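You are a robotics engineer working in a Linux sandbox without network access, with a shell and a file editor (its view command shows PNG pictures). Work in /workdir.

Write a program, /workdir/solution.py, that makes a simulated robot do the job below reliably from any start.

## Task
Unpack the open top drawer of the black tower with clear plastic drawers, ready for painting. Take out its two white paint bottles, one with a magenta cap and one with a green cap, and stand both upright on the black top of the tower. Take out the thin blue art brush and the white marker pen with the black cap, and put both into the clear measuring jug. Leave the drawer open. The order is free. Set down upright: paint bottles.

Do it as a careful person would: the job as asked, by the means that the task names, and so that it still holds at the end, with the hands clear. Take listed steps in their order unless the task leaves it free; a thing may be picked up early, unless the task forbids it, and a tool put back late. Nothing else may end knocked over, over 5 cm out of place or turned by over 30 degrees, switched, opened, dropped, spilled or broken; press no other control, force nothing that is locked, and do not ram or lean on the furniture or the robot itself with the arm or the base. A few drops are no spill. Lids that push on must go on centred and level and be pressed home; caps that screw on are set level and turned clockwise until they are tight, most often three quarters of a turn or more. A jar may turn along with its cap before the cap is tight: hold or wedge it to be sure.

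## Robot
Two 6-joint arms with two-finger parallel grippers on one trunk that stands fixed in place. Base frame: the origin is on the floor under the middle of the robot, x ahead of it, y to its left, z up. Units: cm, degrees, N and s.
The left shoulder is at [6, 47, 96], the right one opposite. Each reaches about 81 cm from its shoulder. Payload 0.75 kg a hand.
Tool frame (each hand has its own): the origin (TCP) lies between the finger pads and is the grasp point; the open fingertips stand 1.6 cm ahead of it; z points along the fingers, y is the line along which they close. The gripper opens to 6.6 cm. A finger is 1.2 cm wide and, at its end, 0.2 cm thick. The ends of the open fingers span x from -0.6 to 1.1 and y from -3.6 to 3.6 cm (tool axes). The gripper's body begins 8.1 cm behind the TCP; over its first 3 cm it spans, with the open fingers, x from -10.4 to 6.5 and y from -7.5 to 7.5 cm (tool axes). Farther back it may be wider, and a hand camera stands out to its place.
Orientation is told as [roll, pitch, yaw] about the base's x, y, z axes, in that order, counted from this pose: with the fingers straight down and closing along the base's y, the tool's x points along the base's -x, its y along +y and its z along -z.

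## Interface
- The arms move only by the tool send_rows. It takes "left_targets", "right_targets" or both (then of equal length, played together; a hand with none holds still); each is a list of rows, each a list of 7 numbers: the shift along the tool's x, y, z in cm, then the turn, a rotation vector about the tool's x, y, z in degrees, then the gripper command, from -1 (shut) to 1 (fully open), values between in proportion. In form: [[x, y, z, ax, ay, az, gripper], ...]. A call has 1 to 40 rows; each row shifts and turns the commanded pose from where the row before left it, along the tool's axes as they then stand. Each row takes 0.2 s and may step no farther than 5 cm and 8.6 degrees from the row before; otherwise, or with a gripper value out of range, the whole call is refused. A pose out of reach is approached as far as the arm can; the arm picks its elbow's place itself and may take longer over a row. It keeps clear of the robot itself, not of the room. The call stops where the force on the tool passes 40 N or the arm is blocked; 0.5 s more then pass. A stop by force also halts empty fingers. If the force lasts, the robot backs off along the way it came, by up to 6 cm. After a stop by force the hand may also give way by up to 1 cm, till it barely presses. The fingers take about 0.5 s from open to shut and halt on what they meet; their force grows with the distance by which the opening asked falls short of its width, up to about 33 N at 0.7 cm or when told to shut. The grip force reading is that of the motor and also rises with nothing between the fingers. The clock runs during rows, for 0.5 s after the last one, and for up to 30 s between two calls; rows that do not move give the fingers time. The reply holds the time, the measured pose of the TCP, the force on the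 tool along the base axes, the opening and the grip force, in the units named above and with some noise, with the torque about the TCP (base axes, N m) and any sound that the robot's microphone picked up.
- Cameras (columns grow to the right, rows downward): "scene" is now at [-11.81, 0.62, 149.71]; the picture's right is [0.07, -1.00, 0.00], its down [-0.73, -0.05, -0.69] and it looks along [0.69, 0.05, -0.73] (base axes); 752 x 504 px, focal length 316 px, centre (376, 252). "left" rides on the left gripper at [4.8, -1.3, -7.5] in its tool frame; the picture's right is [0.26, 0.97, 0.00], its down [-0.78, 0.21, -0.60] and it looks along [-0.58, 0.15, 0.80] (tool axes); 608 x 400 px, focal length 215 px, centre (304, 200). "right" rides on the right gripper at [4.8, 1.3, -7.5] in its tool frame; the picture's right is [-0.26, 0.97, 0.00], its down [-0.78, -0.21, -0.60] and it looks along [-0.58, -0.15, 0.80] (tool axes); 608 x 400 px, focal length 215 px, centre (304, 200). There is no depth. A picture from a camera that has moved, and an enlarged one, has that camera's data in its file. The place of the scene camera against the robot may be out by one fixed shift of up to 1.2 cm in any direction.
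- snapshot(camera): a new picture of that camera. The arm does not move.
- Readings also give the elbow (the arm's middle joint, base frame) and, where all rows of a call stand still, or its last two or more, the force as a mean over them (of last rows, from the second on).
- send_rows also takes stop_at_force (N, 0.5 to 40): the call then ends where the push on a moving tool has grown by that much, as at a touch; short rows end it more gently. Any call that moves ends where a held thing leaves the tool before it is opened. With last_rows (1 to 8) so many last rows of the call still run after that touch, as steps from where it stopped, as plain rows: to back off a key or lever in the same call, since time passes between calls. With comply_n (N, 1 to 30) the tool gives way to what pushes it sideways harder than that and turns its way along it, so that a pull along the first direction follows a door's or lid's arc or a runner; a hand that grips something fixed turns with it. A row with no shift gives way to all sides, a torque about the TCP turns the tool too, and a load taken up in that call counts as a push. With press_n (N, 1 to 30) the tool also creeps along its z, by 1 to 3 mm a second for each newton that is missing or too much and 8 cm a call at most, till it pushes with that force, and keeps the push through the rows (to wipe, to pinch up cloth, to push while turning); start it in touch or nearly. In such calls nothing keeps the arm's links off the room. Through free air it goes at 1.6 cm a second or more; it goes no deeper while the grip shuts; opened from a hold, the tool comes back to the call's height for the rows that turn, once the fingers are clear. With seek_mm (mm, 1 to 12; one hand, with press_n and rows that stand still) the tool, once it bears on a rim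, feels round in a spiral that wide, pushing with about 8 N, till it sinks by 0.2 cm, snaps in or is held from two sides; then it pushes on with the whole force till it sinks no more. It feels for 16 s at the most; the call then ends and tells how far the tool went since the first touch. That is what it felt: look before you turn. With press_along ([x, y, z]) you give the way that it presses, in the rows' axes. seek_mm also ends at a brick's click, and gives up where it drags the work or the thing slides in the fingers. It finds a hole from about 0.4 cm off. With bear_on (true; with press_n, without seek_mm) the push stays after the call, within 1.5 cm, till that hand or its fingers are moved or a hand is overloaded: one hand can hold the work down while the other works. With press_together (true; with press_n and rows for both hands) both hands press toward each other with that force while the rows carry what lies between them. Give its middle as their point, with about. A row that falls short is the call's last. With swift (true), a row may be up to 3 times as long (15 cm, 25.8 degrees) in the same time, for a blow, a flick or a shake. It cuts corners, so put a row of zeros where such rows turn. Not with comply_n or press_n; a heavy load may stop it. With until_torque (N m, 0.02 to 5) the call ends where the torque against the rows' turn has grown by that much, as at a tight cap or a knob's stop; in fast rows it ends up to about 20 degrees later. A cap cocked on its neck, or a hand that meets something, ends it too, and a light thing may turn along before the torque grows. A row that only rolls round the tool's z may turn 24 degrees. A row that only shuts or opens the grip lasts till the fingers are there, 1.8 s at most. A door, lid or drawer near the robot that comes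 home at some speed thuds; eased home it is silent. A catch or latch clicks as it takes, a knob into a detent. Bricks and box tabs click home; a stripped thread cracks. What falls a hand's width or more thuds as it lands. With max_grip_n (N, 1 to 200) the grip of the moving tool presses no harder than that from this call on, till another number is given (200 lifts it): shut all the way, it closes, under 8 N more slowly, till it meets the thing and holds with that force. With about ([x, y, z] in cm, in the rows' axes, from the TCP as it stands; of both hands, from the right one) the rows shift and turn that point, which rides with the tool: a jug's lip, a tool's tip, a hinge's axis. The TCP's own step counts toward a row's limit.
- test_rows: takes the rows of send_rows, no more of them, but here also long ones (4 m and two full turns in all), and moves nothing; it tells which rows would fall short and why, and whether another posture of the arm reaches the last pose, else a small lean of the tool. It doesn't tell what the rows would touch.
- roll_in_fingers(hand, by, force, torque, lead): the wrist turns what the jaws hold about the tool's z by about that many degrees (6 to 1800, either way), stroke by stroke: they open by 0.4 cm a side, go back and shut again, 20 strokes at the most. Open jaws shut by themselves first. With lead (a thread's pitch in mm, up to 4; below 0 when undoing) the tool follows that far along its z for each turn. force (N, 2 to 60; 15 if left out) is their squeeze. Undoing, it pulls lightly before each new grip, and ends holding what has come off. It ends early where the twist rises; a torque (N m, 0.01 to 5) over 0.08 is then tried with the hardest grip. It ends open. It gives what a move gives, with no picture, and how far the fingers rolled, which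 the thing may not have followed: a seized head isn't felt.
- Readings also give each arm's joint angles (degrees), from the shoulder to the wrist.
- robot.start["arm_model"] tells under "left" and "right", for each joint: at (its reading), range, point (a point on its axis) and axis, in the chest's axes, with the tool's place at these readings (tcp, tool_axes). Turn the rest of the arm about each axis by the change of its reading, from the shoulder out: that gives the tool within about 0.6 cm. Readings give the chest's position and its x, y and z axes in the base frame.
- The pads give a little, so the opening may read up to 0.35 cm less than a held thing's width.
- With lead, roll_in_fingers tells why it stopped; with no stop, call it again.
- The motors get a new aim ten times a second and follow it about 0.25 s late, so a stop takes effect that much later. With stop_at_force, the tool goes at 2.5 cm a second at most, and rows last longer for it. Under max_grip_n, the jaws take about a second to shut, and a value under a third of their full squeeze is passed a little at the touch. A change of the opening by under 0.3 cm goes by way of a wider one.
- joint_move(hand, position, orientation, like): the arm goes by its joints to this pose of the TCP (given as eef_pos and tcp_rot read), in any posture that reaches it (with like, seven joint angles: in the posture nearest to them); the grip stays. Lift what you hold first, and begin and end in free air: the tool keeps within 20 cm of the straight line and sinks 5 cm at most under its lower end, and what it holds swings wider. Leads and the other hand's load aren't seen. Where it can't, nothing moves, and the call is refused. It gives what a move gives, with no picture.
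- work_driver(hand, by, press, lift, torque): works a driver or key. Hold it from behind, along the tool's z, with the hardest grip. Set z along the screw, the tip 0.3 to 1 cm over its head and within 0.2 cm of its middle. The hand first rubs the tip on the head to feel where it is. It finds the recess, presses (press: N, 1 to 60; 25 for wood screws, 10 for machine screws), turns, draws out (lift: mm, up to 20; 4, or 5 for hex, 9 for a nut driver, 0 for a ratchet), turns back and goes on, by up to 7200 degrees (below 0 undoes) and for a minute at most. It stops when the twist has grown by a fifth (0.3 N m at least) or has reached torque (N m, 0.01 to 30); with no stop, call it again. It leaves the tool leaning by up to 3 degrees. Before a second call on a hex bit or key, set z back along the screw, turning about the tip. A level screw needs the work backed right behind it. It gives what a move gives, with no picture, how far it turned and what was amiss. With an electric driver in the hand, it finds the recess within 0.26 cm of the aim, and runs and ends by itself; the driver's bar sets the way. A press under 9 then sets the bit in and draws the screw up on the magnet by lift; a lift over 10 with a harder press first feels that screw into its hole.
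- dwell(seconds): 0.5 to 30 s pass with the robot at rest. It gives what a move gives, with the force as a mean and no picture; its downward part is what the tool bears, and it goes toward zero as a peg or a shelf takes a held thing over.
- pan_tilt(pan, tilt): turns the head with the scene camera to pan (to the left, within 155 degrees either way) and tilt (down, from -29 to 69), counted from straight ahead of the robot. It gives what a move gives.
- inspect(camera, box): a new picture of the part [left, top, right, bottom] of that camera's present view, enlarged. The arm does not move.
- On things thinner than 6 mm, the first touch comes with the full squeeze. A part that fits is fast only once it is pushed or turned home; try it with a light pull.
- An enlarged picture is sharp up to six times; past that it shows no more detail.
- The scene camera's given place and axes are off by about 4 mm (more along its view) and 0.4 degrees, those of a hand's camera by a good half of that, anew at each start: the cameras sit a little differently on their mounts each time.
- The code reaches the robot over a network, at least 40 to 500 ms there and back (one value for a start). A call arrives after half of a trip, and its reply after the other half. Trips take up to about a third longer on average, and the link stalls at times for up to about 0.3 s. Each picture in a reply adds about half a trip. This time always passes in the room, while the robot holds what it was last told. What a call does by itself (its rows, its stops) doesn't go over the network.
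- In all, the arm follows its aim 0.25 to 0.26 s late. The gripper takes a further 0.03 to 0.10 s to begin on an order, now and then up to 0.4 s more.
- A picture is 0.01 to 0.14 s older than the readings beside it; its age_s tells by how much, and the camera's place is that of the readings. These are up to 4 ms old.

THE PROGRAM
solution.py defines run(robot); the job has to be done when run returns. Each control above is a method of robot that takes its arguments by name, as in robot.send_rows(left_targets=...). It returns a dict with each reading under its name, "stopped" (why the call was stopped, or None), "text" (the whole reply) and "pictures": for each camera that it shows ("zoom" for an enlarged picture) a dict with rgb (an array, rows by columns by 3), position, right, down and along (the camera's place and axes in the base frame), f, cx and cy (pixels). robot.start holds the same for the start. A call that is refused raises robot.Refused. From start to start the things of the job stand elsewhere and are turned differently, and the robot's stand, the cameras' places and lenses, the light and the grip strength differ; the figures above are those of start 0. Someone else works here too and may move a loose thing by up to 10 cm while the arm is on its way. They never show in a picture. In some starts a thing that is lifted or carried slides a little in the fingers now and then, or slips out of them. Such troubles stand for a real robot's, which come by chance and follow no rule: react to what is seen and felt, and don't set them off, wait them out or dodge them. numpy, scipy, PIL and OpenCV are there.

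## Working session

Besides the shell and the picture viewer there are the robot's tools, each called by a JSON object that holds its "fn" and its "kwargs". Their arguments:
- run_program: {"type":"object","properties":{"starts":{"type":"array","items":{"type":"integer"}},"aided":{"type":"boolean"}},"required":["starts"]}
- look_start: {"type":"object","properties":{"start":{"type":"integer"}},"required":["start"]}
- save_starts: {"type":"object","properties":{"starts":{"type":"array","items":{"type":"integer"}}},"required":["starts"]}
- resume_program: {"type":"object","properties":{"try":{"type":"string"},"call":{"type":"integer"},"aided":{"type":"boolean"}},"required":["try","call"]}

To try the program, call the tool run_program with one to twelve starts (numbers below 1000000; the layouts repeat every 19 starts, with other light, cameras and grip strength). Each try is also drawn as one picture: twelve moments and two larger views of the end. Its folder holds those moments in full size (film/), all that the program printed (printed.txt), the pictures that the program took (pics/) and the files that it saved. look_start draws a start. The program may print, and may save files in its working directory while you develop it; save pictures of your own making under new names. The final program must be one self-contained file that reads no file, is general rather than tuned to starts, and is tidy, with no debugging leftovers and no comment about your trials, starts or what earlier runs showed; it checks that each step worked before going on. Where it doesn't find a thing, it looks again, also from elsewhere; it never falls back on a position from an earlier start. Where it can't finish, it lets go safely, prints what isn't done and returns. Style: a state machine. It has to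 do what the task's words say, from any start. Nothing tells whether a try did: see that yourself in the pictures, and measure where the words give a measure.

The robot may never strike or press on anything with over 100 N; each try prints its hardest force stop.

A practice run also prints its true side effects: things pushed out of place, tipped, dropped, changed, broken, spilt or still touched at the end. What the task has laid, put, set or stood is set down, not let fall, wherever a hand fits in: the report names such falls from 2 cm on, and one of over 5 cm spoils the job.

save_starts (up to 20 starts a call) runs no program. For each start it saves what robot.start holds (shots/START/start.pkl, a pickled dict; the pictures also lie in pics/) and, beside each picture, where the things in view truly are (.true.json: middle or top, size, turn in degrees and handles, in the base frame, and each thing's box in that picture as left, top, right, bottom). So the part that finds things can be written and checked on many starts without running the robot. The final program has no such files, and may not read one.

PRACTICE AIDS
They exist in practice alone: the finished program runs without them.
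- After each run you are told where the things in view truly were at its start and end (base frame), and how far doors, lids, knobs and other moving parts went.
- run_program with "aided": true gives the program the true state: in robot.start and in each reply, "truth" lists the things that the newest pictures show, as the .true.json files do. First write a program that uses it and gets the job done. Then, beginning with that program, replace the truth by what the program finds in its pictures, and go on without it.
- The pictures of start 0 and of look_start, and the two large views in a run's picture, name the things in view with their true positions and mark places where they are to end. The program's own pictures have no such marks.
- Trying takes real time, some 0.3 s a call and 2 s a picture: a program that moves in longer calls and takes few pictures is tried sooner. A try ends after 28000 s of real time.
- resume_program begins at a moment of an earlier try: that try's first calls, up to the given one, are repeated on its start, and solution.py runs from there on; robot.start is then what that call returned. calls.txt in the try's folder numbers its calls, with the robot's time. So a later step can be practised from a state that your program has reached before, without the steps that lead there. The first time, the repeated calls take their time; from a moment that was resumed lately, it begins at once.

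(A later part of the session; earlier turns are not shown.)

```bash
cd /workdir/src; cat c_view.py d_find.py
```

```text
# ---------------------------------------------------------------- pictures, and the tower in them

def camera_pose(picture):
    pose = shift(picture["position"])
    u, _, vt = np.linalg.svd(np.transpose([picture["right"], picture["down"], picture["along"]]))
    pose[:3, :3] = u @ vt
    return pose


class View:
    """A picture and the pose of its camera."""

    def __init__(self, picture, pose, gains=1.0):
        self.pose, self.gains = pose, gains
        self.rgb = np.ascontiguousarray(picture["rgb"], np.uint8)
        self.f, self.centre = picture["f"], np.array([picture["cx"], picture["cy"]]) - 0.5
        self.open, self.ends = np.ones(self.rgb.shape[:2], np.uint8), self.find_segments()
        self.log = np.log(cv2.GaussianBlur((self.rgb * gains).astype(np.float32), (0, 0), 0.7) + 12)

    @property
    def eye(self):
        return self.pose[:3, 3]

    def project(self, points):
        pose = self.pose.astype(points.dtype)
        local = (points - pose[:3, 3]) @ pose[:3, :3]
        return local[..., :2] / np.maximum(local[..., 2:], 0.01) * self.f + self.centre.astype(points.dtype)

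    def rays(self, pixels):
        """In the camera's own frame."""
        return unit(vec(*np.moveaxis((pixels - self.centre) / self.f, -1, 0), 1))

    def sample(self, image, pixels):
        flat = np.clip(pixels.reshape(-1, 2), -9, 9999).astype(np.float32)
        grid = np.resize(flat, (len(flat) // 1024 + 1, 1024, 2))
        values = cv2.remap(image, grid, None, cv2.INTER_LINEAR, borderValue=0)
        return values.reshape(-1, *image.shape[2:])[:len(flat)].reshape(pixels.shape[:-1] + image.shape[2:])

    def hide(self, balls):
        """Mark what lies behind the hull of these balls as not seen."""
        ring = polar(1, np.arange(0, 360, 30)) @ self.pose[:3, :3].T
        points = (balls[:, None, :3] + balls[:, None, 3:] * ring).reshape(-1, 3)
        points = points[(points - self.eye) @ self.pose[:3, 2] > 0.2]
        if len(points) > 2:
            cv2.fillConvexPoly(self.open, cv2.convexHull(self.project(points).astype(np.int32)), 0)

    def without(self, hulls):
        other = copy(self)
        other.open = self.open.copy()
        for balls in hulls:
            other.hide(balls)
        return other

    def hide_fingers(self, tool, gap):
        for side in (-1, 1):
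            balls = np.vstack([FINGER, [2.1, 1.7, -5.9, 1.2], [1.2, 2.4, -7.4, 1.3]])
            self.hide(moved_balls(tool, (balls + [0, gap / 2, 0, 0]) * [1, side, 1, 1]))

    def hide_arm(self, elbow, tool, gap):
        self.hide_fingers(tool, gap)
        for pose, balls in ((tool, PALM[:10]), (tool, PALM[10:14]), (tool, PALM[14:]), (elbow, FOREARM_BALLS)):
            self.hide(moved_balls(pose, balls))

    def segments(self):
        """End points of the straight edges in the picture."""
        return self.ends[self.sample(self.open, self.ends.mean(1)) > 0]

    def find_segments(self):
        lab = cv2.cvtColor(cv2.GaussianBlur(self.rgb, (0, 0), 0.7).astype(np.float32) / 255, cv2.COLOR_RGB2Lab)
        finder = cv2.createLineSegmentDetector(cv2.LSD_REFINE_STD, 0.8, 0.6, 1.2)
        found = [finder.detect(np.clip(c, 0, 255).astype(np.uint8))[0] for c in (lab[..., 0] * 3, lab[..., 2] * 5 + 90)]
        ends = np.concatenate([np.zeros((0, 2, 2))] + [x.reshape(-1, 2, 2) for x in found if x is not None])
        return ends[norm(ends[:, 0] - ends[:, 1]) > 14]


def tower_edges(eye, front):
    """The straight edges of the tower that show from eye."""
    h, w, edges = TOP_HALF, DRAWER_HALF, []
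    for way in (0, 90, 180, 270):
        out, side = polar(h, way), polar(h, way + 90)
        near = eye @ out > h * h
        for z in [TOP_UNDER] * int(near) + [TOP_Z] * int(near == (eye[2] < TOP_Z)):
            edges.append((out - side + z * UP, out + side + z * UP))
    for z in (RIM_Z, FLOOR_Z - 0.3):
        edges += [((front, -w, z), (front, w, z))] + [((h, y, z), (front, y, z)) for y in (-w, w)]
    edges += [((front, y, FLOOR_Z), (front, y, RIM_Z)) for y in (-w, w)]
    edges += [((h - 0.3, y, 2), (h - 0.3, y, 65)) for y in (-w, w)]
    edges += [((h - 0.3, -w, z), (h - 0.3, w, z)) for z in (64.9, 43.0, 21.2)]
    return np.array(edges, float)


def fit_edges(view, ends, front, doubt, tries=5):
    """The twist of the camera that best lays the tower's edges on the segments with these ends.

    Returns a score, the twist, and what the picture tells about it (an information matrix).
    """
    edges, rays = tower_edges(view.eye, front), view.rays(ends)
    corners = apply(inv(view.pose), edges)
    a, b = unit(corners[:, 0]), unit(corners[:, 1])
    normal = unit(np.cross(a, b))
    far = norm(np.cross(corners[:, 0], unit(corners[:, 1] - corners[:, 0])))
    gate = 3 * np.sqrt(np.trace(doubt[3:, 3:]) / 3 + np.trace(doubt[:3, :3]) / 3 * (57.3 / far) ** 2) + 0.8
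    slack, middle = np.radians(np.minimum(gate, 12)), rays.mean(1)
    i, j = np.nonzero((np.abs(rays @ normal.T).max(1) < slack)
                      & (middle @ np.cross(normal, a).T > -slack / 2) & (middle @ np.cross(b, normal).T > -slack / 2)
                      & (np.abs(unit(np.cross(rays[:, 0], rays[:, 1])) @ normal.T) > np.cos(slack + 0.08)))
    if not len(i):
        return 0.0, np.zeros(6), np.zeros((6, 6))
    length, member = norm(rays[i, 0] - rays[i, 1]) * view.f / 25, np.eye(len(edges))[j]
    fine = np.hypot(40 / view.f, 57.3 * 0.16 / far[j])

    def misses(x):
        c = apply(inv(twist(x)), corners)
        return np.degrees(np.einsum("kij,kj->ki", rays[i], unit(np.cross(c[:, 0], c[:, 1]))[j]))

    def support(miss, width):
        return np.exp(-(np.abs(miss).max(-1) / width) ** 2 / 2) * length

    start, prior = misses(np.zeros(6)), np.linalg.inv(doubt)
    slope = np.stack([misses(step) - start for step in 0.01 * np.eye(6)], -1) / 0.01
    guesses = RNG.multivariate_normal(np.zeros(6), 1.5 * doubt, 1000 * tries)
    guesses[0] = 0
    near = support(start + (guesses @ slope.reshape(-1, 6).T).reshape(len(guesses), -1, 2), 2.5 * fine)
    merit = np.sqrt(near @ member).sum(1) - 0.25 * ((guesses @ prior) * guesses).sum(1)
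    fits = []
    for x in guesses[np.argsort(-merit)[:3 * tries:2]]:
        for width in (3, 2.4, 1.8, 1.4, 1.1, 1, 1):
            miss = misses(x)
            weight = support(miss, width * fine)
            total = weight @ member
            weight = weight / (1 + total[j]) / (width * fine) ** 2
            info = np.einsum("k,kia,kib->ab", weight, slope, slope)
            x = x - np.linalg.solve(info + prior, np.einsum("k,kia,ki->a", weight, slope, miss) + prior @ x)
        fits.append((np.sqrt(total).sum() - 0.25 * x @ prior @ x, x, info))
    return max(fits, key=lambda fit: fit[0])


def find_tower(picture):
    """A score, and the pose of the robot's base in the tower's frame as this scene picture shows it."""
    camera = camera_pose(picture)
    view = View(picture, camera)
    x, y = np.mgrid[-50:51, -50:51]

    def line(across, at, along, low, high):
        return np.maximum(1 - np.abs(across - at), 0) * ((along >= low) & (along <= high)) / (high - low)

    h, w = TOP_HALF, DRAWER_HALF
    kernels = (line(x, h, y, -h, h) - line(x, -h, y, -h, h), line(y, h, x, -h, h) - line(y, -h, x, -h, h),
               0.5 * line(x, OPEN_FRONT, y, -w, w), 0.5 * sum(line(y, k * w, x, h, OPEN_FRONT) for k in (-1, 1)))
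    grid, peaks = vec(*np.mgrid[-120:121, -120:121], TOP_Z - 0.7), []
    for yaw in range(0, 90, 2):
        pose = shift([60, 0, 0]) @ turn(Z, yaw)
        light = view.sample(view.log.mean(2), view.project(apply(pose, grid)))
        light[light < 2.4] = np.nan
        for quarter in range(4):
            slopes = np.nan_to_num(np.gradient(np.rot90(light, -quarter)))
            maps = [np.clip(s / 0.1, -1, 1) for s in slopes] + [np.minimum(np.abs(s) / 0.03, 1) for s in slopes]
            merit = sum(cv2.filter2D(m, -1, k, borderType=cv2.BORDER_CONSTANT) for m, k in zip(maps, kernels))
            place = grid[np.unravel_index(merit.argmax(), merit.shape)] * [1, 1, 0]
            peaks.append((merit.max(), pose @ turn(Z, 90 * quarter) @ shift(place)))
    ends, fits = view.segments(), []
    for _, tower in sorted(peaks, key=lambda peak: -peak[0])[:10]:
        view.pose = inv(tower) @ camera
        score, x, _ = fit_edges(view, ends, OPEN_FRONT, view_doubt(view, [1.2, 1.2, 0.6, 0.5, 0.5, 2]), 2)
        fits.append((score, view.pose @ twist(x) @ inv(camera)))
    return max(fits, key=lambda fit: fit[0])


def view_doubt(view, spread):
    """The doubt in the camera's twist, when the tower may be shifted and turned by so much."""
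    middle = inv(view.pose) @ shift(TOP_Z * UP)
    slope = untwist(middle @ twist(0.01 * np.diag(spread)) @ inv(middle)) / 0.01
    return slope.T @ slope


def calibrate(arm, view, q, mount, front):
    """Learn the arm's errors from a picture of its hand camera."""
    view.pose = arm.tool(q) @ mount
    slope = np.array([untwist(inv(view.pose) @ arm.links(q, arm.errors + step)[1] @ mount)
                      for step in 0.01 * np.eye(18)]).T / 0.01
    doubt = slope @ arm.doubt @ slope.T
    score, x, info = fit_edges(view, view.segments(), front, doubt)
    gain = arm.doubt @ slope.T @ np.linalg.inv(doubt)
    arm.errors = arm.errors + gain @ x
    arm.doubt = arm.doubt - gain @ (doubt - np.linalg.inv(np.linalg.inv(doubt) + info)) @ gain.T
    view.pose = arm.tool(q) @ mount
    return score, x


def white_balance(view):
    """Gains that take out the camera's colour cast, as the nearly black top shows it."""
    pixels = view.project(vec(*np.mgrid[-17:17:0.5, -17:17:0.5], TOP_Z).reshape(-1, 3))
    colours = view.sample(view.rgb, pixels)[view.sample(view.open, pixels) > 0]
    if len(colours) < 500:
        return view.gains
    top = colours[light(colours) <= np.median(light(colours))].mean(0) / TOP_TINT + 1
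    return np.clip(top.mean() / top, 0.8, 1.25)


def find_front(view, front):
    """How far the drawer stands out, if the view shows it better than the last figure."""
    ends = view.segments()
    fronts = front + np.r_[0, -3:3.1:0.5]
    scores = [fit_edges(view, ends, x, 1e-4 * np.eye(6), 1)[0] for x in fronts]
    return fronts[np.argmax(scores)] if max(scores) > scores[0] + 1 else front


# ---------------------------------------------------------------- the things in the pictures

def light(c):
    return c.mean(-1)


def magenta(c):
    return np.maximum(np.minimum(c[..., 0] - c[..., 1], 1.5 * (c[..., 2] - c[..., 1])), 0)


def green(c):
    return np.maximum(c[..., 1] - c[..., 0] - 1.5 * np.maximum(c[..., 2] - c[..., 1], 0) - 0.1, 0)


def blue(c):
    return c[..., 2] - 0.6 * c[..., 0] - 0.4 * c[..., 1]


def grey(c):
    return 1 - ramp(np.abs(c[..., 0] - c[..., 2]) + np.abs(c[..., 0] - c[..., 1]) - 0.25, 0.3)


# How well the colours (log RGB) just inside and just outside an outline fit a part of a thing.
def differs(inside, outside):
    return ramp(norm(inside - outside) - 0.03, 0.3)


def is_lighter(inside, outside):
    step = light(inside) - light(outside)
    return np.maximum(ramp(step, 0.3), 0.6 * ramp(-step, 0.15)) * grey(inside)


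def is_white(inside, outside):
    return differs(inside, outside) * grey(inside) * (1 - ramp(light(outside) - light(inside) - 0.2, 0.4))


def is_black(inside, outside):
    return ramp(light(outside) - light(inside) - 0.03, 0.45) * grey(inside)


def blueness(inside, outside):
    """A thin thing takes on some of the colour of a warm background."""
    return blue(inside) - 0.5 * np.minimum(blue(outside), 0)


def is_blue(inside, outside):
    step = 0.7 * (light(outside) - light(inside)) + blue(inside) - blue(outside)
    return ramp(step, 0.5) * ramp(blueness(inside, outside) - 0.07, 0.13)


def is_not_blue(inside, outside):
    return differs(inside, outside) * (1 - ramp(blueness(inside, outside) - 0.16, 0.2))


def lenient(look):
    return lambda inside, outside: 0.2 + 0.8 * look(inside, outside)


def veiled(look):
    return lambda inside, outside: look(inside + 0.8 * (inside - outside), outside)


def is_tinted(tint):
    return lambda inside, outside: ramp(tint(inside) - tint(outside), 0.6) ** 0.7


# Pairs of points (inside, outside), each as (along the axis, sideways, over the end's edge).
# They come two by two, on the left and on the right of the thing.
def sides(places, radii, step):
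    return [[(s, k * max(r - step, 0), 0), (s, k * (r + step), 0)] for s, r in np.broadcast(places, radii) for k in (-1, 1)]


def end(s, way, radius, step, angles=(0,)):
    return [[(s + k * way * step, *polar(way * (radius + k * step), 90 + side * a)[:2]) for k in (-1, 1)]
            for a in angles for side in (-1, 1)]


def lengthwise(*places):
    return [[(inside, 0, 0), (outside, 0, 0)] for inside, outside in places]


def bottle_outline(tint):
    return ((is_tinted(tint), 0.55, sides((13.7, 14.3, 14.9), 1.55, 0.3) + end(15.2, 1, 1.5, 0.25, (15, 50))),
            (lenient(is_white), 0.25, sides((6, 7.4, 8.8, 10.2), 2.6, 0.3)),
            (lenient(differs), 0.2, sides((1, 2.6, 4.2), 2.6, 0.3) + end(0.1, -1, 2.5, 0.3, (15, 45))))


def vessel_outline(foot, rim, height):
    places = np.linspace(1, height - 1.5, 9)
    return ((is_lighter, 0.5, sides(places, np.interp(places, (0, height), (foot, rim)), 0.24)),
            (is_lighter, 0.4, end(0, -1, foot, 0.2, range(7, 76, 13))),
            (differs, 0.1, end(height, 1, rim, 0.2, range(7, 76, 13))))


BRUSH_PLACES = np.arange(1, 16, 1.45)
OUTLINES = {
    MAGENTA: bottle_outline(magenta),
    GREEN: bottle_outline(green),
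    MARKER: ((is_black, 0.5, sides((9.7, 10.6, 11.5, 12.3), 1.0, 0.33) + end(12.9, 1, 0.9, 0.3)),
             (is_white, 0.35, sides((0.6, 1.8, 3, 6.9, 8), 0.9, 0.28) + end(0, -1, 0.85, 0.3)),
             (is_black, 0.15, lengthwise((9.8, 8), (11.8, 2.6), (11, 1), (10.4, 7.2)))),
    BRUSH: ((is_blue, 0.7, sides(BRUSH_PLACES, np.interp(BRUSH_PLACES, (0, 11), (0.17, 0.42)), 0.3)
             + lengthwise((15.6, 17.2), (0.8, -0.8))),
            (is_not_blue, 0.3, sides((17.2, 18.4, 19.9, 20.9), 0.3, 0.3))),
}
JUG_OUTLINE, CUP_OUTLINE = vessel_outline(JUG_FOOT, JUG_RIM, JUG_HEIGHT), vessel_outline(CUP_FOOT, CUP_RIM, CUP_HEIGHT)
HANDLE_OUTLINE = ((is_lighter, 1.0, sides(np.arange(3.6, 12.5, 0.8), 0.8, 0.28)),)


def likeness(outline, view, foot, axis, hidden=0.2):
    """From 0 to 1, how well the view shows a thing with this outline at each of these places."""
    pairs = np.concatenate([part[2] for part in outline])
    ray = unit(foot + pairs[:, 0, 0].mean() * axis - view.eye)
    side = unit(np.cross(axis, ray))
    over = np.cross(side, axis) * -np.sign((ray * axis).sum(-1, keepdims=True))
    axes = np.stack(np.broadcast_arrays(axis, side, over), 1).astype(np.float32)
    closer = 1 - np.clip(7 * norm(foot + pairs[:, 0, 0].mean() * axis - view.eye).mean() / view.f, 0.4, 1)
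    pairs = pairs + closer * (pairs.mean(1, keepdims=True) - pairs) * [0, 1, 1]
    points = foot[:, None].astype(np.float32) + pairs.reshape(-1, 3).astype(np.float32) @ axes
    pixels = view.project(points)
    colours = view.sample(view.log, pixels).reshape(len(foot), -1, 2, 3)
    seen = view.sample(view.open, pixels).reshape(len(foot), -1, 2).all(-1) & (colours[..., 0] > 2.48).all(-1)
    if pairs[..., 1].max() < 1.5:       # a thin thing shows nothing end on
        seen &= np.abs(unit(points[:, ::2] - view.eye.astype(np.float32)) @ axes[:, 0, :, None])[..., 0] < 0.92
    score, first = 1.0, 0
    for look, weight, part in outline:
        some, first = slice(first, first + len(part)), first + len(part)
        fit = np.where(seen[:, some], look(colours[:, some, 0], colours[:, some, 1]), hidden)
        both = np.minimum(fit[:, ::2], fit[:, 1::2])
        score = score * (0.7 * both.mean(1) + 0.3 * fit.mean(1) + 0.01) ** weight
    return score


def search(outline, views, place_of, seeds, steps, penalty=lambda p: 0, hidden=0.2, either=0.6):
    """The best (score, foot, axis) near the seeds, which place_of turns into feet and axes.

    hidden is the score of what is not in view; either, how far one view alone is enough.
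    """
    def score_of(p):
        scores = np.array([likeness(outline, view, *place_of(p), hidden) for view in views])
        return either * scores.max(0) + (1 - either) * scores.mean(0) - penalty(p)

    if not len(seeds):
        return 0.0, None, None
    points, scores = seeds, np.concatenate([score_of(p) for p in np.array_split(seeds, len(seeds) // 4000 + 1)])
    for k in range(7):
        best = np.argsort(-scores)[:max(40 >> k, 5)]
        trials = points[RNG.choice(best, 400)] + RNG.normal(size=(400, len(steps))) * steps * 0.72 ** k
        points, scores = np.vstack([points[best], trials]), np.r_[scores[best], score_of(trials)]
    near = (scores >= scores.max() - 0.015) & (np.abs(points - points[scores.argmax()]) < 3 * steps).all(1)
    foot, axis = place_of(points[near].mean(0)[None])
    return scores.max(), foot[0], np.broadcast_to(axis, (1, 3))[0]


def search_near(outline, views, place_of, steps):
    """The parameters are mostly within a few steps of zero, but any one of them may be far off."""
    count = 6000
    seeds = 2.5 * RNG.normal(size=(count, len(steps))) * RNG.uniform(0, 1, (count, 1))
    seeds[::2] = 0.3 * seeds[::2] + np.eye(len(steps))[RNG.integers(len(steps), size=count // 2)] * RNG.uniform(-16, 16, (count // 2, 1))
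    return search(outline, views, place_of, seeds * steps, steps, lambda p: 0.035 * np.log1p((p / steps) ** 2 / 12).sum(1), 0.45, 0)


def find_upright(outline, views, ground, outside):
    """outside tells how far a place lies beyond where the thing can stand."""
    grid = vec(*np.mgrid[-20:50:0.4, -20:20:0.4]).reshape(-1, 2)
    return search(outline, views, lambda p: (vec(*p.T, ground), UP), grid[outside(grid) < 0], np.array([0.3, 0.3]),
                  lambda p: ramp(outside(p), 2))


def find_lying(kind, views, ground, outside):
    """Seeds are laid along each straight edge in the pictures."""
    height, seeds = ground + kind.rest, [np.zeros((0, 3))]
    for view in views:
        rays = view.rays(view.segments()) @ view.pose[:3, :3].T
        rays = rays[((height - view.eye[2]) * rays[..., 2] > 0).all(1)]
        ends = view.eye[:2] + rays[..., :2] * (height - view.eye[2]) / rays[..., 2:]
        for a, b in ends[outside(ends.mean(1)) < 0]:
            yaw, side, s = (x.ravel() for x in np.meshgrid(
                np.degrees(np.arctan2(*(b - a)[::-1])) + [0, 180], [-1, 0, 1], np.arange(-0.4, 0.41, 0.08)))
            middle = np.r_[(a + b) / 2, 0] + polar(s * kind.length, yaw) + polar(side * kind.rest, yaw + 90)
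            seeds.append(vec(middle[:, 0], middle[:, 1], yaw))
    seeds = np.concatenate(seeds)

    def place_of(p):
        return vec(p[:, 0], p[:, 1], height) - polar(kind.length / 2, p[:, 2]), polar(1, p[:, 2])

    def penalty(p):
        half = polar(kind.length / 2 if ground == FLOOR_Z else 1, p[:, 2])[:, :2]
        return ramp(np.maximum(outside(p[:, :2] + half), outside(p[:, :2] - half)) - 0.5, 2)

    return search(OUTLINES[kind], views, place_of, seeds[penalty(seeds) < 0.5], np.array([0.35, 0.35, 2.5]), penalty)


def find_near(thing, view):
    """The thing, shifted and turned a little; the view tells little about a shift along its ray."""
    axes = frame(np.zeros(3), unit(thing.middle() - view.eye), thing.axis)

    def place_of(p):
        axis = turn(Z, p[:, 3])[:, :3, :3] @ thing.axis
        return thing.middle() + apply(axes, p[:, :3]) - thing.kind.length / 2 * axis, axis

    return search_near(OUTLINES[thing.kind], [view], place_of, np.array([0.4, 0.25, 0.1, 2.0]))


def find_held(held, tool, views):
    """The held thing, slid and swung between the pads."""
    pinch = held.at(-held.foot @ held.axis)

    def place_of(p):
        pose = tool @ shift(pinch) @ twist(p) @ shift(-pinch)
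        return apply(pose, held.foot), pose[:, :3, :3] @ held.axis

    return search_near(OUTLINES[held.kind], views, place_of, np.array([0.3, 0.1, 0.3, 0.8, 3.5, 0.8]))


def find_in_jug(kind, views, jug):
    """A stick that stands or leans in the jug, either end down."""
    def within(p, radius):
        return p * np.minimum(radius / np.maximum(norm(p), 0.1), 1)[:, None]

    def place_of(p):
        low, high = within(p[:, :2], JUG_FOOT - 0.6), within(p[:, 2:4], JUG_RIM - 0.7)
        rise = np.minimum(np.sqrt(kind.length ** 2 - norm(high - low) ** 2), JUG_HEIGHT - JUG_FLOOR)
        low, axis, other_end = vec(*low.T, JUG_FLOOR + 0.3), unit(vec(*(high - low).T, rise)), p[:, 4:] > 0
        return jug + np.where(other_end, low + kind.length * axis, low), np.where(other_end, -axis, axis)

    outline = [(veiled(look), weight, pairs) for look, weight, pairs in OUTLINES[kind]]
    return search(outline, views, place_of, RNG.uniform(-5, 5, (20000, 5)), np.array([0.6, 0.6, 0.6, 0.6, 0.01]), either=0.2)


def find_jug(views):
    """Score, foot, and the ways in which the handle may point."""
    score, foot, _ = find_upright(JUG_OUTLINE, views, TOP_Z, lambda p: np.abs(p).max(-1) - TOP_HALF + 3)
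    ways = np.arange(0, 360, 2)
    fit = np.mean([likeness(HANDLE_OUTLINE, view, foot + polar(JUG_HANDLE, ways), UP) for view in views], 0)
    fit, least, handles = fit.copy(), fit.max() - 0.08, []
    while fit.max() > least and len(handles) < 3:
        handles.append(ways[fit.argmax()])
        fit[np.abs((ways - handles[-1] + 180) % 360 - 180) < 20] = -1
    return score, foot, handles


def find_cups(views, jug):
    cups = []
    while len(cups) < 4:
        def outside(p):
            return np.max([np.abs(p).max(-1) - TOP_HALF + 1] + [7.5 - norm(p - foot[:2]) for foot in cups + [jug]], 0)

        score, foot, _ = find_upright(CUP_OUTLINE, views, TOP_Z, outside)
        if score < 0.5:
            break
        cups.append(foot)
    return cups


def bare_top(views):
    """On a grid of 0.5 cm, the distance from whatever is not seen to be the bare black top."""
    grid = vec(*np.mgrid[-19:19.1:0.5, -19:19.1:0.5], TOP_Z)
    bare = np.zeros(grid.shape[:2], bool)
    for view in views:
        pixels = view.project(grid)
        shade, seen = light(view.sample(view.log, pixels)), view.sample(view.open, pixels) > 0
        if seen.mean() > 0.2:
            bare |= seen & (shade < np.percentile(shade[seen], 25) + 0.35)
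    bare = cv2.morphologyEx(bare.astype(np.uint8), cv2.MORPH_CLOSE, np.ones((5, 5), np.uint8))
    return 0.5 * cv2.distanceTransform(bare, cv2.DIST_L2, 5)
```

```bash
cd /workdir/src; cat e_hand.py
```

```text
# ---------------------------------------------------------------- moving the hand

STIFFNESS = 17.0        # of the arm, in N for a cm up or down


class Setback(Exception):
    """A step did not work; the job looks again and goes on from there."""


class Hand:
    """Drives one arm. Friction makes a joint trail its command, so the command leads by as much."""
    LEAD_UP, LEAD_DOWN = np.array([0.1, 0.4, 0.4, 0.1, 0.05, 0]), np.array([-0.1, -1.6, -0.2, -0.1, -0.3, 0])

    def __init__(self, robot, arm):
        self.robot, self.arm, self.reading = robot, arm, robot.start
        self.lead, self.grip = np.zeros(6), 1.0

    @property
    def q(self):
        return self.arm.joints(self.reading)

    @property
    def tool(self):
        return self.arm.tool(self.q)

    @property
    def gap(self):
        return self.reading[self.arm.hand + "_grip_width"]

    def send(self, steps, **options):
        rows = [[*map(float, step), self.grip] for step in steps]
        for first in range(0, len(rows), 40):
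            self.reading = self.robot.send_rows(**{self.arm.hand + "_targets": rows[first:first + 40]}, **options)
            if self.reading["stopped"] or "out of reach" in self.reading["text"]:
                self.lead = np.zeros(6)
                raise Setback(self.reading["stopped"] or "out of reach")

    def open(self, gap):
        self.grip = float(np.clip(2 * gap / OPENING - 1, -1, 1))
        self.send(np.zeros((2, 6)))

    def follow(self, path):
        """One row for each set of joint readings after the first, or more where a step is too long."""
        aims = [self.q + self.lead]
        for before, q in zip(path, path[1:]):
            lead = np.where(q > before + 0.06, self.LEAD_UP, np.where(q < before - 0.06, self.LEAD_DOWN, self.lead))
            jump = untwist(inv(self.arm.chain(aims[-1])[1]) @ self.arm.chain(q + lead)[1])
            aims += list(np.linspace(aims[-1], q + lead, int(max(norm(jump[:3]) / 4, norm(jump[3:]) / 7)) + 2)[1:])
            self.lead = lead
        poses = self.arm.chain(np.array(aims))[1]
        self.send(np.vstack([untwist(inv(poses[:-1]) @ poses[1:]), np.zeros((1, 6))]))

    def slide(self, tool, close=0.2, step=0.8):
        """Go there by a short straight way, and again until the readings agree."""
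        goal = self.arm.solve(tool)
        if not np.isfinite(goal).all():
            raise Setback("out of reach")
        for _ in range(3):
            self.follow(between(self.q, goal, step))
            if norm(self.tool[:3, 3] - tool[:3, 3]) < close:
                break

    def touch_down(self, most):
        """Creep straight down till the hand touches, then ease off. True if it touches within that distance.

        A finger that still bore on the drawer's floor would drag the drawer along as it moves.
        """
        start = self.tool[2, 3]
        way = unit(0.35 * unit((self.arm.origin() - self.tool[:3, 3]) * [1, 1, 0]) - UP)    # offsets the arm's bending
        self.slide(shift(-0.3 * UP) @ self.tool, np.inf)
        for _ in range(12):
            height = self.tool[2, 3]
            self.send(np.zeros((6, 6)), press_n=2.5, press_along=[float(x) for x in way @ self.tool[:3, :3]])
            touches = height - self.tool[2, 3] < 0.1
            if touches or start - self.tool[2, 3] > most:
                break
        ease = np.clip(self.reading[self.arm.hand + "_force"][2] / STIFFNESS, 0.4, 0.85)
        self.send([[*(ease * self.tool[2, :3]), 0, 0, 0], np.zeros(6)])
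        self.lead = np.zeros(6)
        return touches
```

```bash
cd /workdir/src; cat f_job.py
```

```text
# ---------------------------------------------------------------- the job

JUG_SEEN, HELD_SEEN, SEEN, SURE, TRIES = 0.42, 0.44, 0.48, 0.62, 7


class Job:
    """The state machine: each state is a method that returns the next one."""

    def __init__(self, robot):
        self.robot, self.world = robot, None
        self.lifted, self.put_away, self.done, self.tries = set(), set(), set(), dict.fromkeys(KINDS, 0)
        self.misses, self.outlooks = 0, []
        self.kind = self.held = None

    def run(self):
        state = self.locate
        for _ in range(400):
            try:
                state = state()
            except (Setback, self.robot.Refused) as trouble:
                print(f"{state.__name__}: {trouble}")
                state = self.recover if self.world else None
            if state is None:
                break
        left = [kind.name for kind in KINDS if kind not in self.done]
        print("Not done: " + ", ".join(left) if left else "All four things are in their places.")

    # ---- looking

    def zoom(self, camera, whole, points):
        """A picture of the part of the camera's view that holds these points."""
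        size, pixels = np.array(whole.rgb.shape[1::-1]), whole.project(points)
        low, high = np.clip(pixels.min(0) - 8, 0, size), np.clip(pixels.max(0) + 8, 0, size)
        part = size * np.clip(((high - low) / size).max(), 0.2, 1)
        low = np.clip((low + high - part) / 2, 0, size - part)
        return self.robot.inspect(camera=camera, box=[int(x) for x in (*low, *(low + part))])["pictures"]["zoom"]

    def scene_view(self, low=FLOOR_Z):
        front = self.world.front if low < TOP_Z else 30
        corners = [(x, y, z) for x, z in ((-20, TOP_Z), (0, 112), (22, 112), (front, RIM_Z), (front, low)) for y in (-20, 20)]
        picture = self.zoom("scene", self.scene, np.array(corners, float))
        view = View(picture, self.scene.pose, self.scene.gains)
        view.hide_arm(*self.arm.links(self.hand.q), self.hand.gap)
        return view

    def hand_view(self, points=None):
        """A picture of the hand camera, enlarged round these points; it also corrects the arm's errors."""
        arm, q = self.arm, self.hand.q
        if points is None:
            picture = self.robot.snapshot(camera=arm.hand)["pictures"][arm.hand]
        else:
            picture = self.zoom(arm.hand, self.lens, apply(inv(self.hand.tool), points))
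        return self.calibrated(picture, q)

    def calibrated(self, picture, q):
        arm = self.arm
        mount = inv(arm.chain(q)[1]) @ camera_pose(picture)
        view = View(picture, arm.tool(q) @ mount, self.lens.gains)
        view.hide_fingers(arm.tool(q), self.hand.gap)
        arm.doubt = arm.doubt + np.diag(np.repeat([0, 0, 0.1, 0.3, 0.05, 0.3], 3) ** 2)
        calibrate(arm, view, q, mount, self.world.front)
        return view

    def see_jug(self, views):
        score, foot, handles = find_jug([view.without(self.world.hulls(None, False)) for view in views])
        if score > JUG_SEEN:
            moved = self.world.jug is None or norm(foot - self.world.jug) > 1.5
            self.world.jug = foot
            if moved or self.held is None:
                self.world.handles = handles
        return score > JUG_SEEN

    def see(self, kind, views):
        """Where the thing is, or None, and whether that is where it belongs."""
        world, outline = self.world, OUTLINES[kind]
        on_top = [view.without(world.hulls(kind, True)) for view in views]
        views = [view.without(world.hulls(kind, False)) for view in views]
        doubt = SURE - SEEN if kind in self.put_away else 0
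        places = [(-doubt, False, find_lying(kind, views, FLOOR_Z, world.in_drawer))]
        if kind.bottle:
            places.append((0.15 - doubt, False, find_upright(outline, views, FLOOR_Z, world.in_drawer)))
        if kind in self.lifted:
            places.append((SEEN - SURE, False, find_lying(kind, on_top, TOP_Z, world.on_top)))
            if kind.bottle:
                places.append((0.15, True, find_upright(outline, views, TOP_Z, world.on_top)))
            elif world.jug is not None:
                places.append((doubt, True, find_in_jug(kind, views, world.jug)))
        bonus, home, (score, foot, axis) = max(places, key=lambda place: place[0] + place[2][0])
        enough = SEEN - 0.02 * (len(self.outlooks) - 1)
        return (Thing(kind, foot, axis), home) if score + min(bonus, 0) > enough else (None, False)

    def spots(self, places):
        """The cost of standing a bottle there: near the edge, near other things, or in the way to the jug."""
        cells = np.round((places[..., :2] + 19) * 2).astype(int)
        cost = 2 * np.exp((np.abs(places[..., :2]).max(-1) - 15) / 1.2) + risk(self.bare[cells[..., 0], cells[..., 1]] - 2.6)
        return cost + 3 * np.exp(-(line_distance(places[..., :2], self.world.jug[:2], self.arm.origin()[:2]) / 7) ** 2)

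    # ---- moving

    def way_to(self, goal):
        if np.isfinite(goal).all():
            for size in (900, 2500):
                path = plan_path(self.world, self.hand.q, goal, self.hand.gap, self.held, size)
                if path is not None:
                    return even(path, 200)
        raise Setback("no clear way")

    def travel(self, path):
        """Follow the path, the slower the nearer it comes to anything."""
        held = self.held
        room = self.world.clearance(path, self.hand.gap, held and thing_balls(held.kind, held.foot, held.axis), held and held.kind)
        rows = np.r_[0, np.cumsum(norm(np.diff(path, axis=0) * JOINT_LEVER) / np.clip(0.55 * room[1:], 0.8, 2.2 if held else 3))]
        self.hand.follow(path[np.searchsorted(rows, np.linspace(0, rows[-1], int(rows[-1]) + 2)).clip(max=len(path) - 1)])
        self.feel_load()

    def go_to_outlook(self):
        self.outlooks.append(best_outlook(self.world, self.lens, self.scene, self.hand.q, self.outlooks))
        self.travel(self.way_to(self.outlooks[-1]))

    def feel_load(self):
        if self.held and not self.holds():
            raise Setback(f"the {self.kind.name} has left the fingers")

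    def holds(self):
        width = self.kind.width(self.grasp[1])
        return 0.6 * width - 0.3 < self.hand.gap < width + 0.7

    def loosen(self):
        """Open the fingers a little if anything is between them."""
        if self.hand.gap > 0.2:
            self.hand.open(self.hand.gap + (2.6 if self.kind.bottle else 1.5))
            self.hand.send(np.zeros((2, 6)))

    def back_off(self):
        self.loosen()
        self.hand.slide(backed(self.hand.tool, Choice.BACK[-1]), 1.0)

    def let_go(self):
        self.world.things[self.kind], self.held = self.held.moved(self.hand.tool), None
        self.back_off()

    # ---- states

    def locate(self):
        """Find the tower, and take the arm that is nearer to its drawer."""
        picture, pans = self.robot.start["pictures"]["scene"], [0, -40, 40, -20, 20]
        score, base = find_tower(picture)
        while score < 15:
            if not pans:
                raise Setback("the tower is not in sight")
            self.robot.pan_tilt(pan=pans.pop(0), tilt=48)
            picture = self.robot.snapshot(camera="scene")["pictures"]["scene"]
            score, base = find_tower(picture)
        self.scene = View(picture, base @ camera_pose(picture))
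        close = View(self.zoom("scene", self.scene, tower_edges(self.scene.eye, OPEN_FRONT)[:12].reshape(-1, 3)), self.scene.pose)
        front = find_front(close, OPEN_FRONT)
        x = fit_edges(close, close.segments(), front, view_doubt(close, [0.8, 0.8, 0.6, 0.4, 0.4, 0.4]))[1]
        self.scene.pose = self.scene.pose @ twist(x)
        base = self.scene.pose @ inv(camera_pose(picture))
        self.arm = min((Arm(side, base) for side in ("left", "right")),
                       key=lambda arm: norm(arm.origin() - [20, 0, TOP_Z]))
        self.hand, self.world = Hand(self.robot, self.arm), World(self.arm, front)
        close.pose, self.scene.gains = self.scene.pose, white_balance(self.scene)
        if self.see_jug([close]):
            self.world.cups = find_cups([close], self.world.jug)
        picture = self.robot.start["pictures"][self.arm.hand]
        self.lens = View(picture, inv(self.arm.chain(self.hand.q)[1]) @ camera_pose(picture))
        self.lens.hide_fingers(np.eye(4), OPENING)
        return self.learn_arm

    def learn_arm(self):
        """Look at the tower from unlike postures, which shows the errors of the arm's readings."""
        for _ in range(3):
            self.go_to_outlook()
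            self.lens.gains = white_balance(self.hand_view())
        self.outlooks = []
        return self.survey

    def survey(self):
        """Look at everything from above the drawer, and choose what comes next."""
        world = self.world
        self.go_to_outlook()
        if self.hand.gap < OPENING - 0.3:
            self.hand.open(OPENING)
        views = [self.hand_view(np.vstack([SIGHTS, SIGHTS[SIGHTS[:, 2] == TOP_Z] + 20 * UP])), self.scene_view()]
        world.front = find_front(views[1], world.front)
        missing = set() if self.see_jug(views) else {"jug"}
        if not self.lifted and not missing:
            world.cups = find_cups(views, world.jug)
        self.bare = bare_top(views)
        for kind in KINDS:
            thing, home = self.see(kind, views)
            if thing is None:
                missing.add(kind)
            else:
                world.things[kind] = thing
                (self.done.add if home else self.done.discard)(kind)
        waiting = [kind for kind in KINDS if kind not in self.done and self.tries[kind] < TRIES]
        ready = [kind for kind in waiting if kind not in missing and world.jug is not None]
        if waiting and (waiting[0] in missing or "jug" in missing) and len(self.outlooks) < 5:
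            return self.survey
        self.outlooks = []
        if not ready:
            return None
        self.kind = ready[0]
        return self.approach

    def approach(self):
        """Choose a grasp and go to just before it."""
        self.tries[self.kind] += 1
        self.choice, thing = Choice(self.world, self.kind, self.spots), self.world.things[self.kind]
        self.grasp, cost = self.choice.best_grasp(thing)
        self.detour = None
        if cost > 13 and not thing.upright():
            first, motion, whole = self.choice.best_detour(thing)
            if whole + 6 < cost:
                self.grasp, self.detour, cost = first, motion, whole
        if cost > 60:
            raise Setback("no grasp with room for the hand")
        tool, gap, _ = (x[0] for x in self.choice.grasps(thing, self.grasp[None]))
        self.hand.open(gap)
        self.travel(self.way_to(self.arm.solve(backed(tool, Choice.BACK[-1]))))
        return self.take_aim

    def take_aim(self):
        """Make sure that the thing is still there, and find it exactly."""
        thing, view = self.world.things[self.kind], self.hand_view()
        score, foot, axis = find_near(thing, view)
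        found = Thing(self.kind, foot, axis)
        if self.kind is BRUSH and thing.ground() < RIM_Z:
            other, foot, axis = find_lying(BRUSH, [view], FLOOR_Z, self.world.in_drawer)
            score = 0 if other > score + 0.1 and Thing(BRUSH, foot, axis).away_from(found) > 2.5 else score
        if score < SEEN - 0.05 or found.away_from(thing) > 2.5:
            raise Setback(f"the {self.kind.name} is not where it was")
        self.world.things[self.kind] = found
        before, now = (self.choice.grasp_cost(t, self.grasp[None])[0] for t in (thing, found))
        return self.take if now < 1.5 * before + 3 or self.tries[self.kind] > 3 else self.approach

    def take(self):
        hand, thing = self.hand, self.world.things[self.kind]
        tool, gap, _ = (x[0] for x in self.choice.grasps(thing, self.grasp[None]))
        hand.slide(backed(tool, 3.0), 0.4)
        if self.kind.bottle:
            hand.slide(tool, 0.25)
        else:
            hand.slide(shift((1.0 + gap / 2 * abs(tool[2, 1])) * UP) @ tool, 0.3)
            hand.touch_down(3.0)
            for play in (0.8, 0.15):        # where one finger is lower, it leaves the ground as they close
                if (hand.gap - 2 * self.kind.rest - play) * abs(tool[2, 1]) > 0.4 * self.kind.rest:
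                    hand.open(2 * self.kind.rest + play)
                    hand.touch_down(1.0)
        hand.open(0)
        if not self.holds():
            self.back_off()
            raise Setback(f"the fingers have missed the {self.kind.name}")
        foot, axis = (x[0] for x in self.choice.held(thing, self.grasp[None]))
        foot = foot - ((hand.tool - tool)[:3, 3] * [1, 1, self.kind.bottle]) @ tool[:3, :3]
        self.held = Thing(self.kind, foot * [1, 0, 1], unit(axis * [1, 0, 1]))
        self.taken_from = hand.tool @ frame(self.held.foot, self.held.axis, (0, 1, 0))
        self.lifted.add(self.kind)
        self.put_away.discard(self.kind)
        del self.world.things[self.kind]
        self.looks = 0
        hand.slide(shift(3 * UP) @ hand.tool, 0.8)
        self.feel_load()
        return self.carry if self.detour is None else self.lay_down

    def put_pose(self):
        return self.choice.puts(self.held.foot, self.held.axis, self.put[None])[0][0]

    def carry(self):
        """Bring the thing over its place, with halts for a look before the top and before the jug's mouth."""
        self.put, cost = self.choice.best_put(self.held, self.hand.q)
        if cost > 45 or self.looks > 8:
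            return self.lay_down
        path = self.way_to(self.arm.solve(shift(3.5 * UP) @ self.put_pose()))
        ends = apply(self.arm.tool(path), self.held.at(np.array([0, self.kind.length])))
        halts = [((ends[..., 2].min(1) > TOP_Z) & (self.world.on_top(ends).min(1) < 4)).argmax()]
        if not self.kind.bottle:
            halts.append((norm((ends - self.world.jug - JUG_HEIGHT * UP) * [1, 1, 2]).min(1) < 8).argmax())
        halts = [i for i in halts if norm(ends[i] - ends[0]).max() > 6]
        self.arrived, self.way_in = not halts, path[:min(halts, default=len(path)) + 1]
        self.travel(self.way_in)
        return self.check_load

    def check_load(self):
        """See how the thing sits in the fingers, and where the jug and the other bottle are now."""
        world, planned, before = self.world, self.put_pose(), self.held
        views = [self.hand_view(), self.scene_view(TOP_Z)]
        score, foot, axis = find_held(self.held, self.hand.tool, views)
        if score > HELD_SEEN:
            self.held = Thing(self.kind, foot, axis).moved(inv(self.hand.tool))
        self.looks += 1
        upset = score <= HELD_SEEN or self.held.away_from(before) > 3
        if upset and self.arrived and not self.kind.bottle and self.looks < 6:
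            return self.withdraw
        load = self.held.moved(self.hand.tool)
        views = [view.without([thing_balls(self.kind, load.foot, load.axis)]) for view in views]
        self.see_jug(views)
        for kind in self.done & {MAGENTA, GREEN}:
            score, foot, axis = find_upright(OUTLINES[kind], views, TOP_Z, world.on_top)
            if score > SURE:
                world.things[kind] = Thing(kind, foot, axis)
        change = untwist(inv(planned) @ self.put_pose())
        cost = self.choice.put_cost(self.held.foot, self.held.axis, self.put[None])[0]
        steady = norm(change[:3]) < 2.5 and norm(change[3:]) < 12 and cost < 15 + 4 * self.looks
        return self.set_down if self.arrived and steady else self.carry

    def withdraw(self):
        """The stick may have met something in the jug: take it out again by the way it went in."""
        self.arrived = False
        self.travel(self.way_in[::-1])
        return self.check_load

    def set_down(self):
        hand, tool = self.hand, self.put_pose()
        hand.slide(shift(2.5 * UP) @ tool, 0.8)
        self.feel_load()
        if not self.kind.bottle:
            hand.slide(tool, 0.5, 0.5)
        elif not hand.touch_down(5.0):
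            raise Setback("the bottle has not met the top")
        self.feel_load()
        self.put_away.add(self.kind)
        self.let_go()
        return self.survey

    def lay_down(self):
        """Set the thing down where it came from, or else where it can be taken with a better grasp."""
        place = self.taken_from if self.detour is None else self.detour @ self.taken_from
        tool = place @ inv(frame(self.held.foot, self.held.axis, (0, 1, 0)))
        self.travel(self.way_to(self.arm.solve(shift(3 * UP) @ tool)))
        self.hand.slide(shift(1.2 * UP) @ tool, 0.4)
        return self.release

    def release(self):
        hand = self.hand
        hand.touch_down(6.0)
        if not self.kind.bottle:        # room for the lower finger as it opens
            hand.slide(shift((0.2 + 0.8 * abs(hand.tool[2, 1])) * UP) @ hand.tool, np.inf)
        self.let_go()
        return self.survey

    def recover(self):
        """After a setback: go on with what is still held, or else look again."""
        self.misses += 1
        if self.held is not None and self.holds():
            self.looks, self.detour = self.looks + 1, None
            return self.carry if self.looks < 14 else self.release if self.looks < 17 else None
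        self.held = None
        if self.hand.grip == -1:
            self.loosen()
        return self.survey if self.misses < 30 else None


def run(robot):
    Job(robot).run()
```

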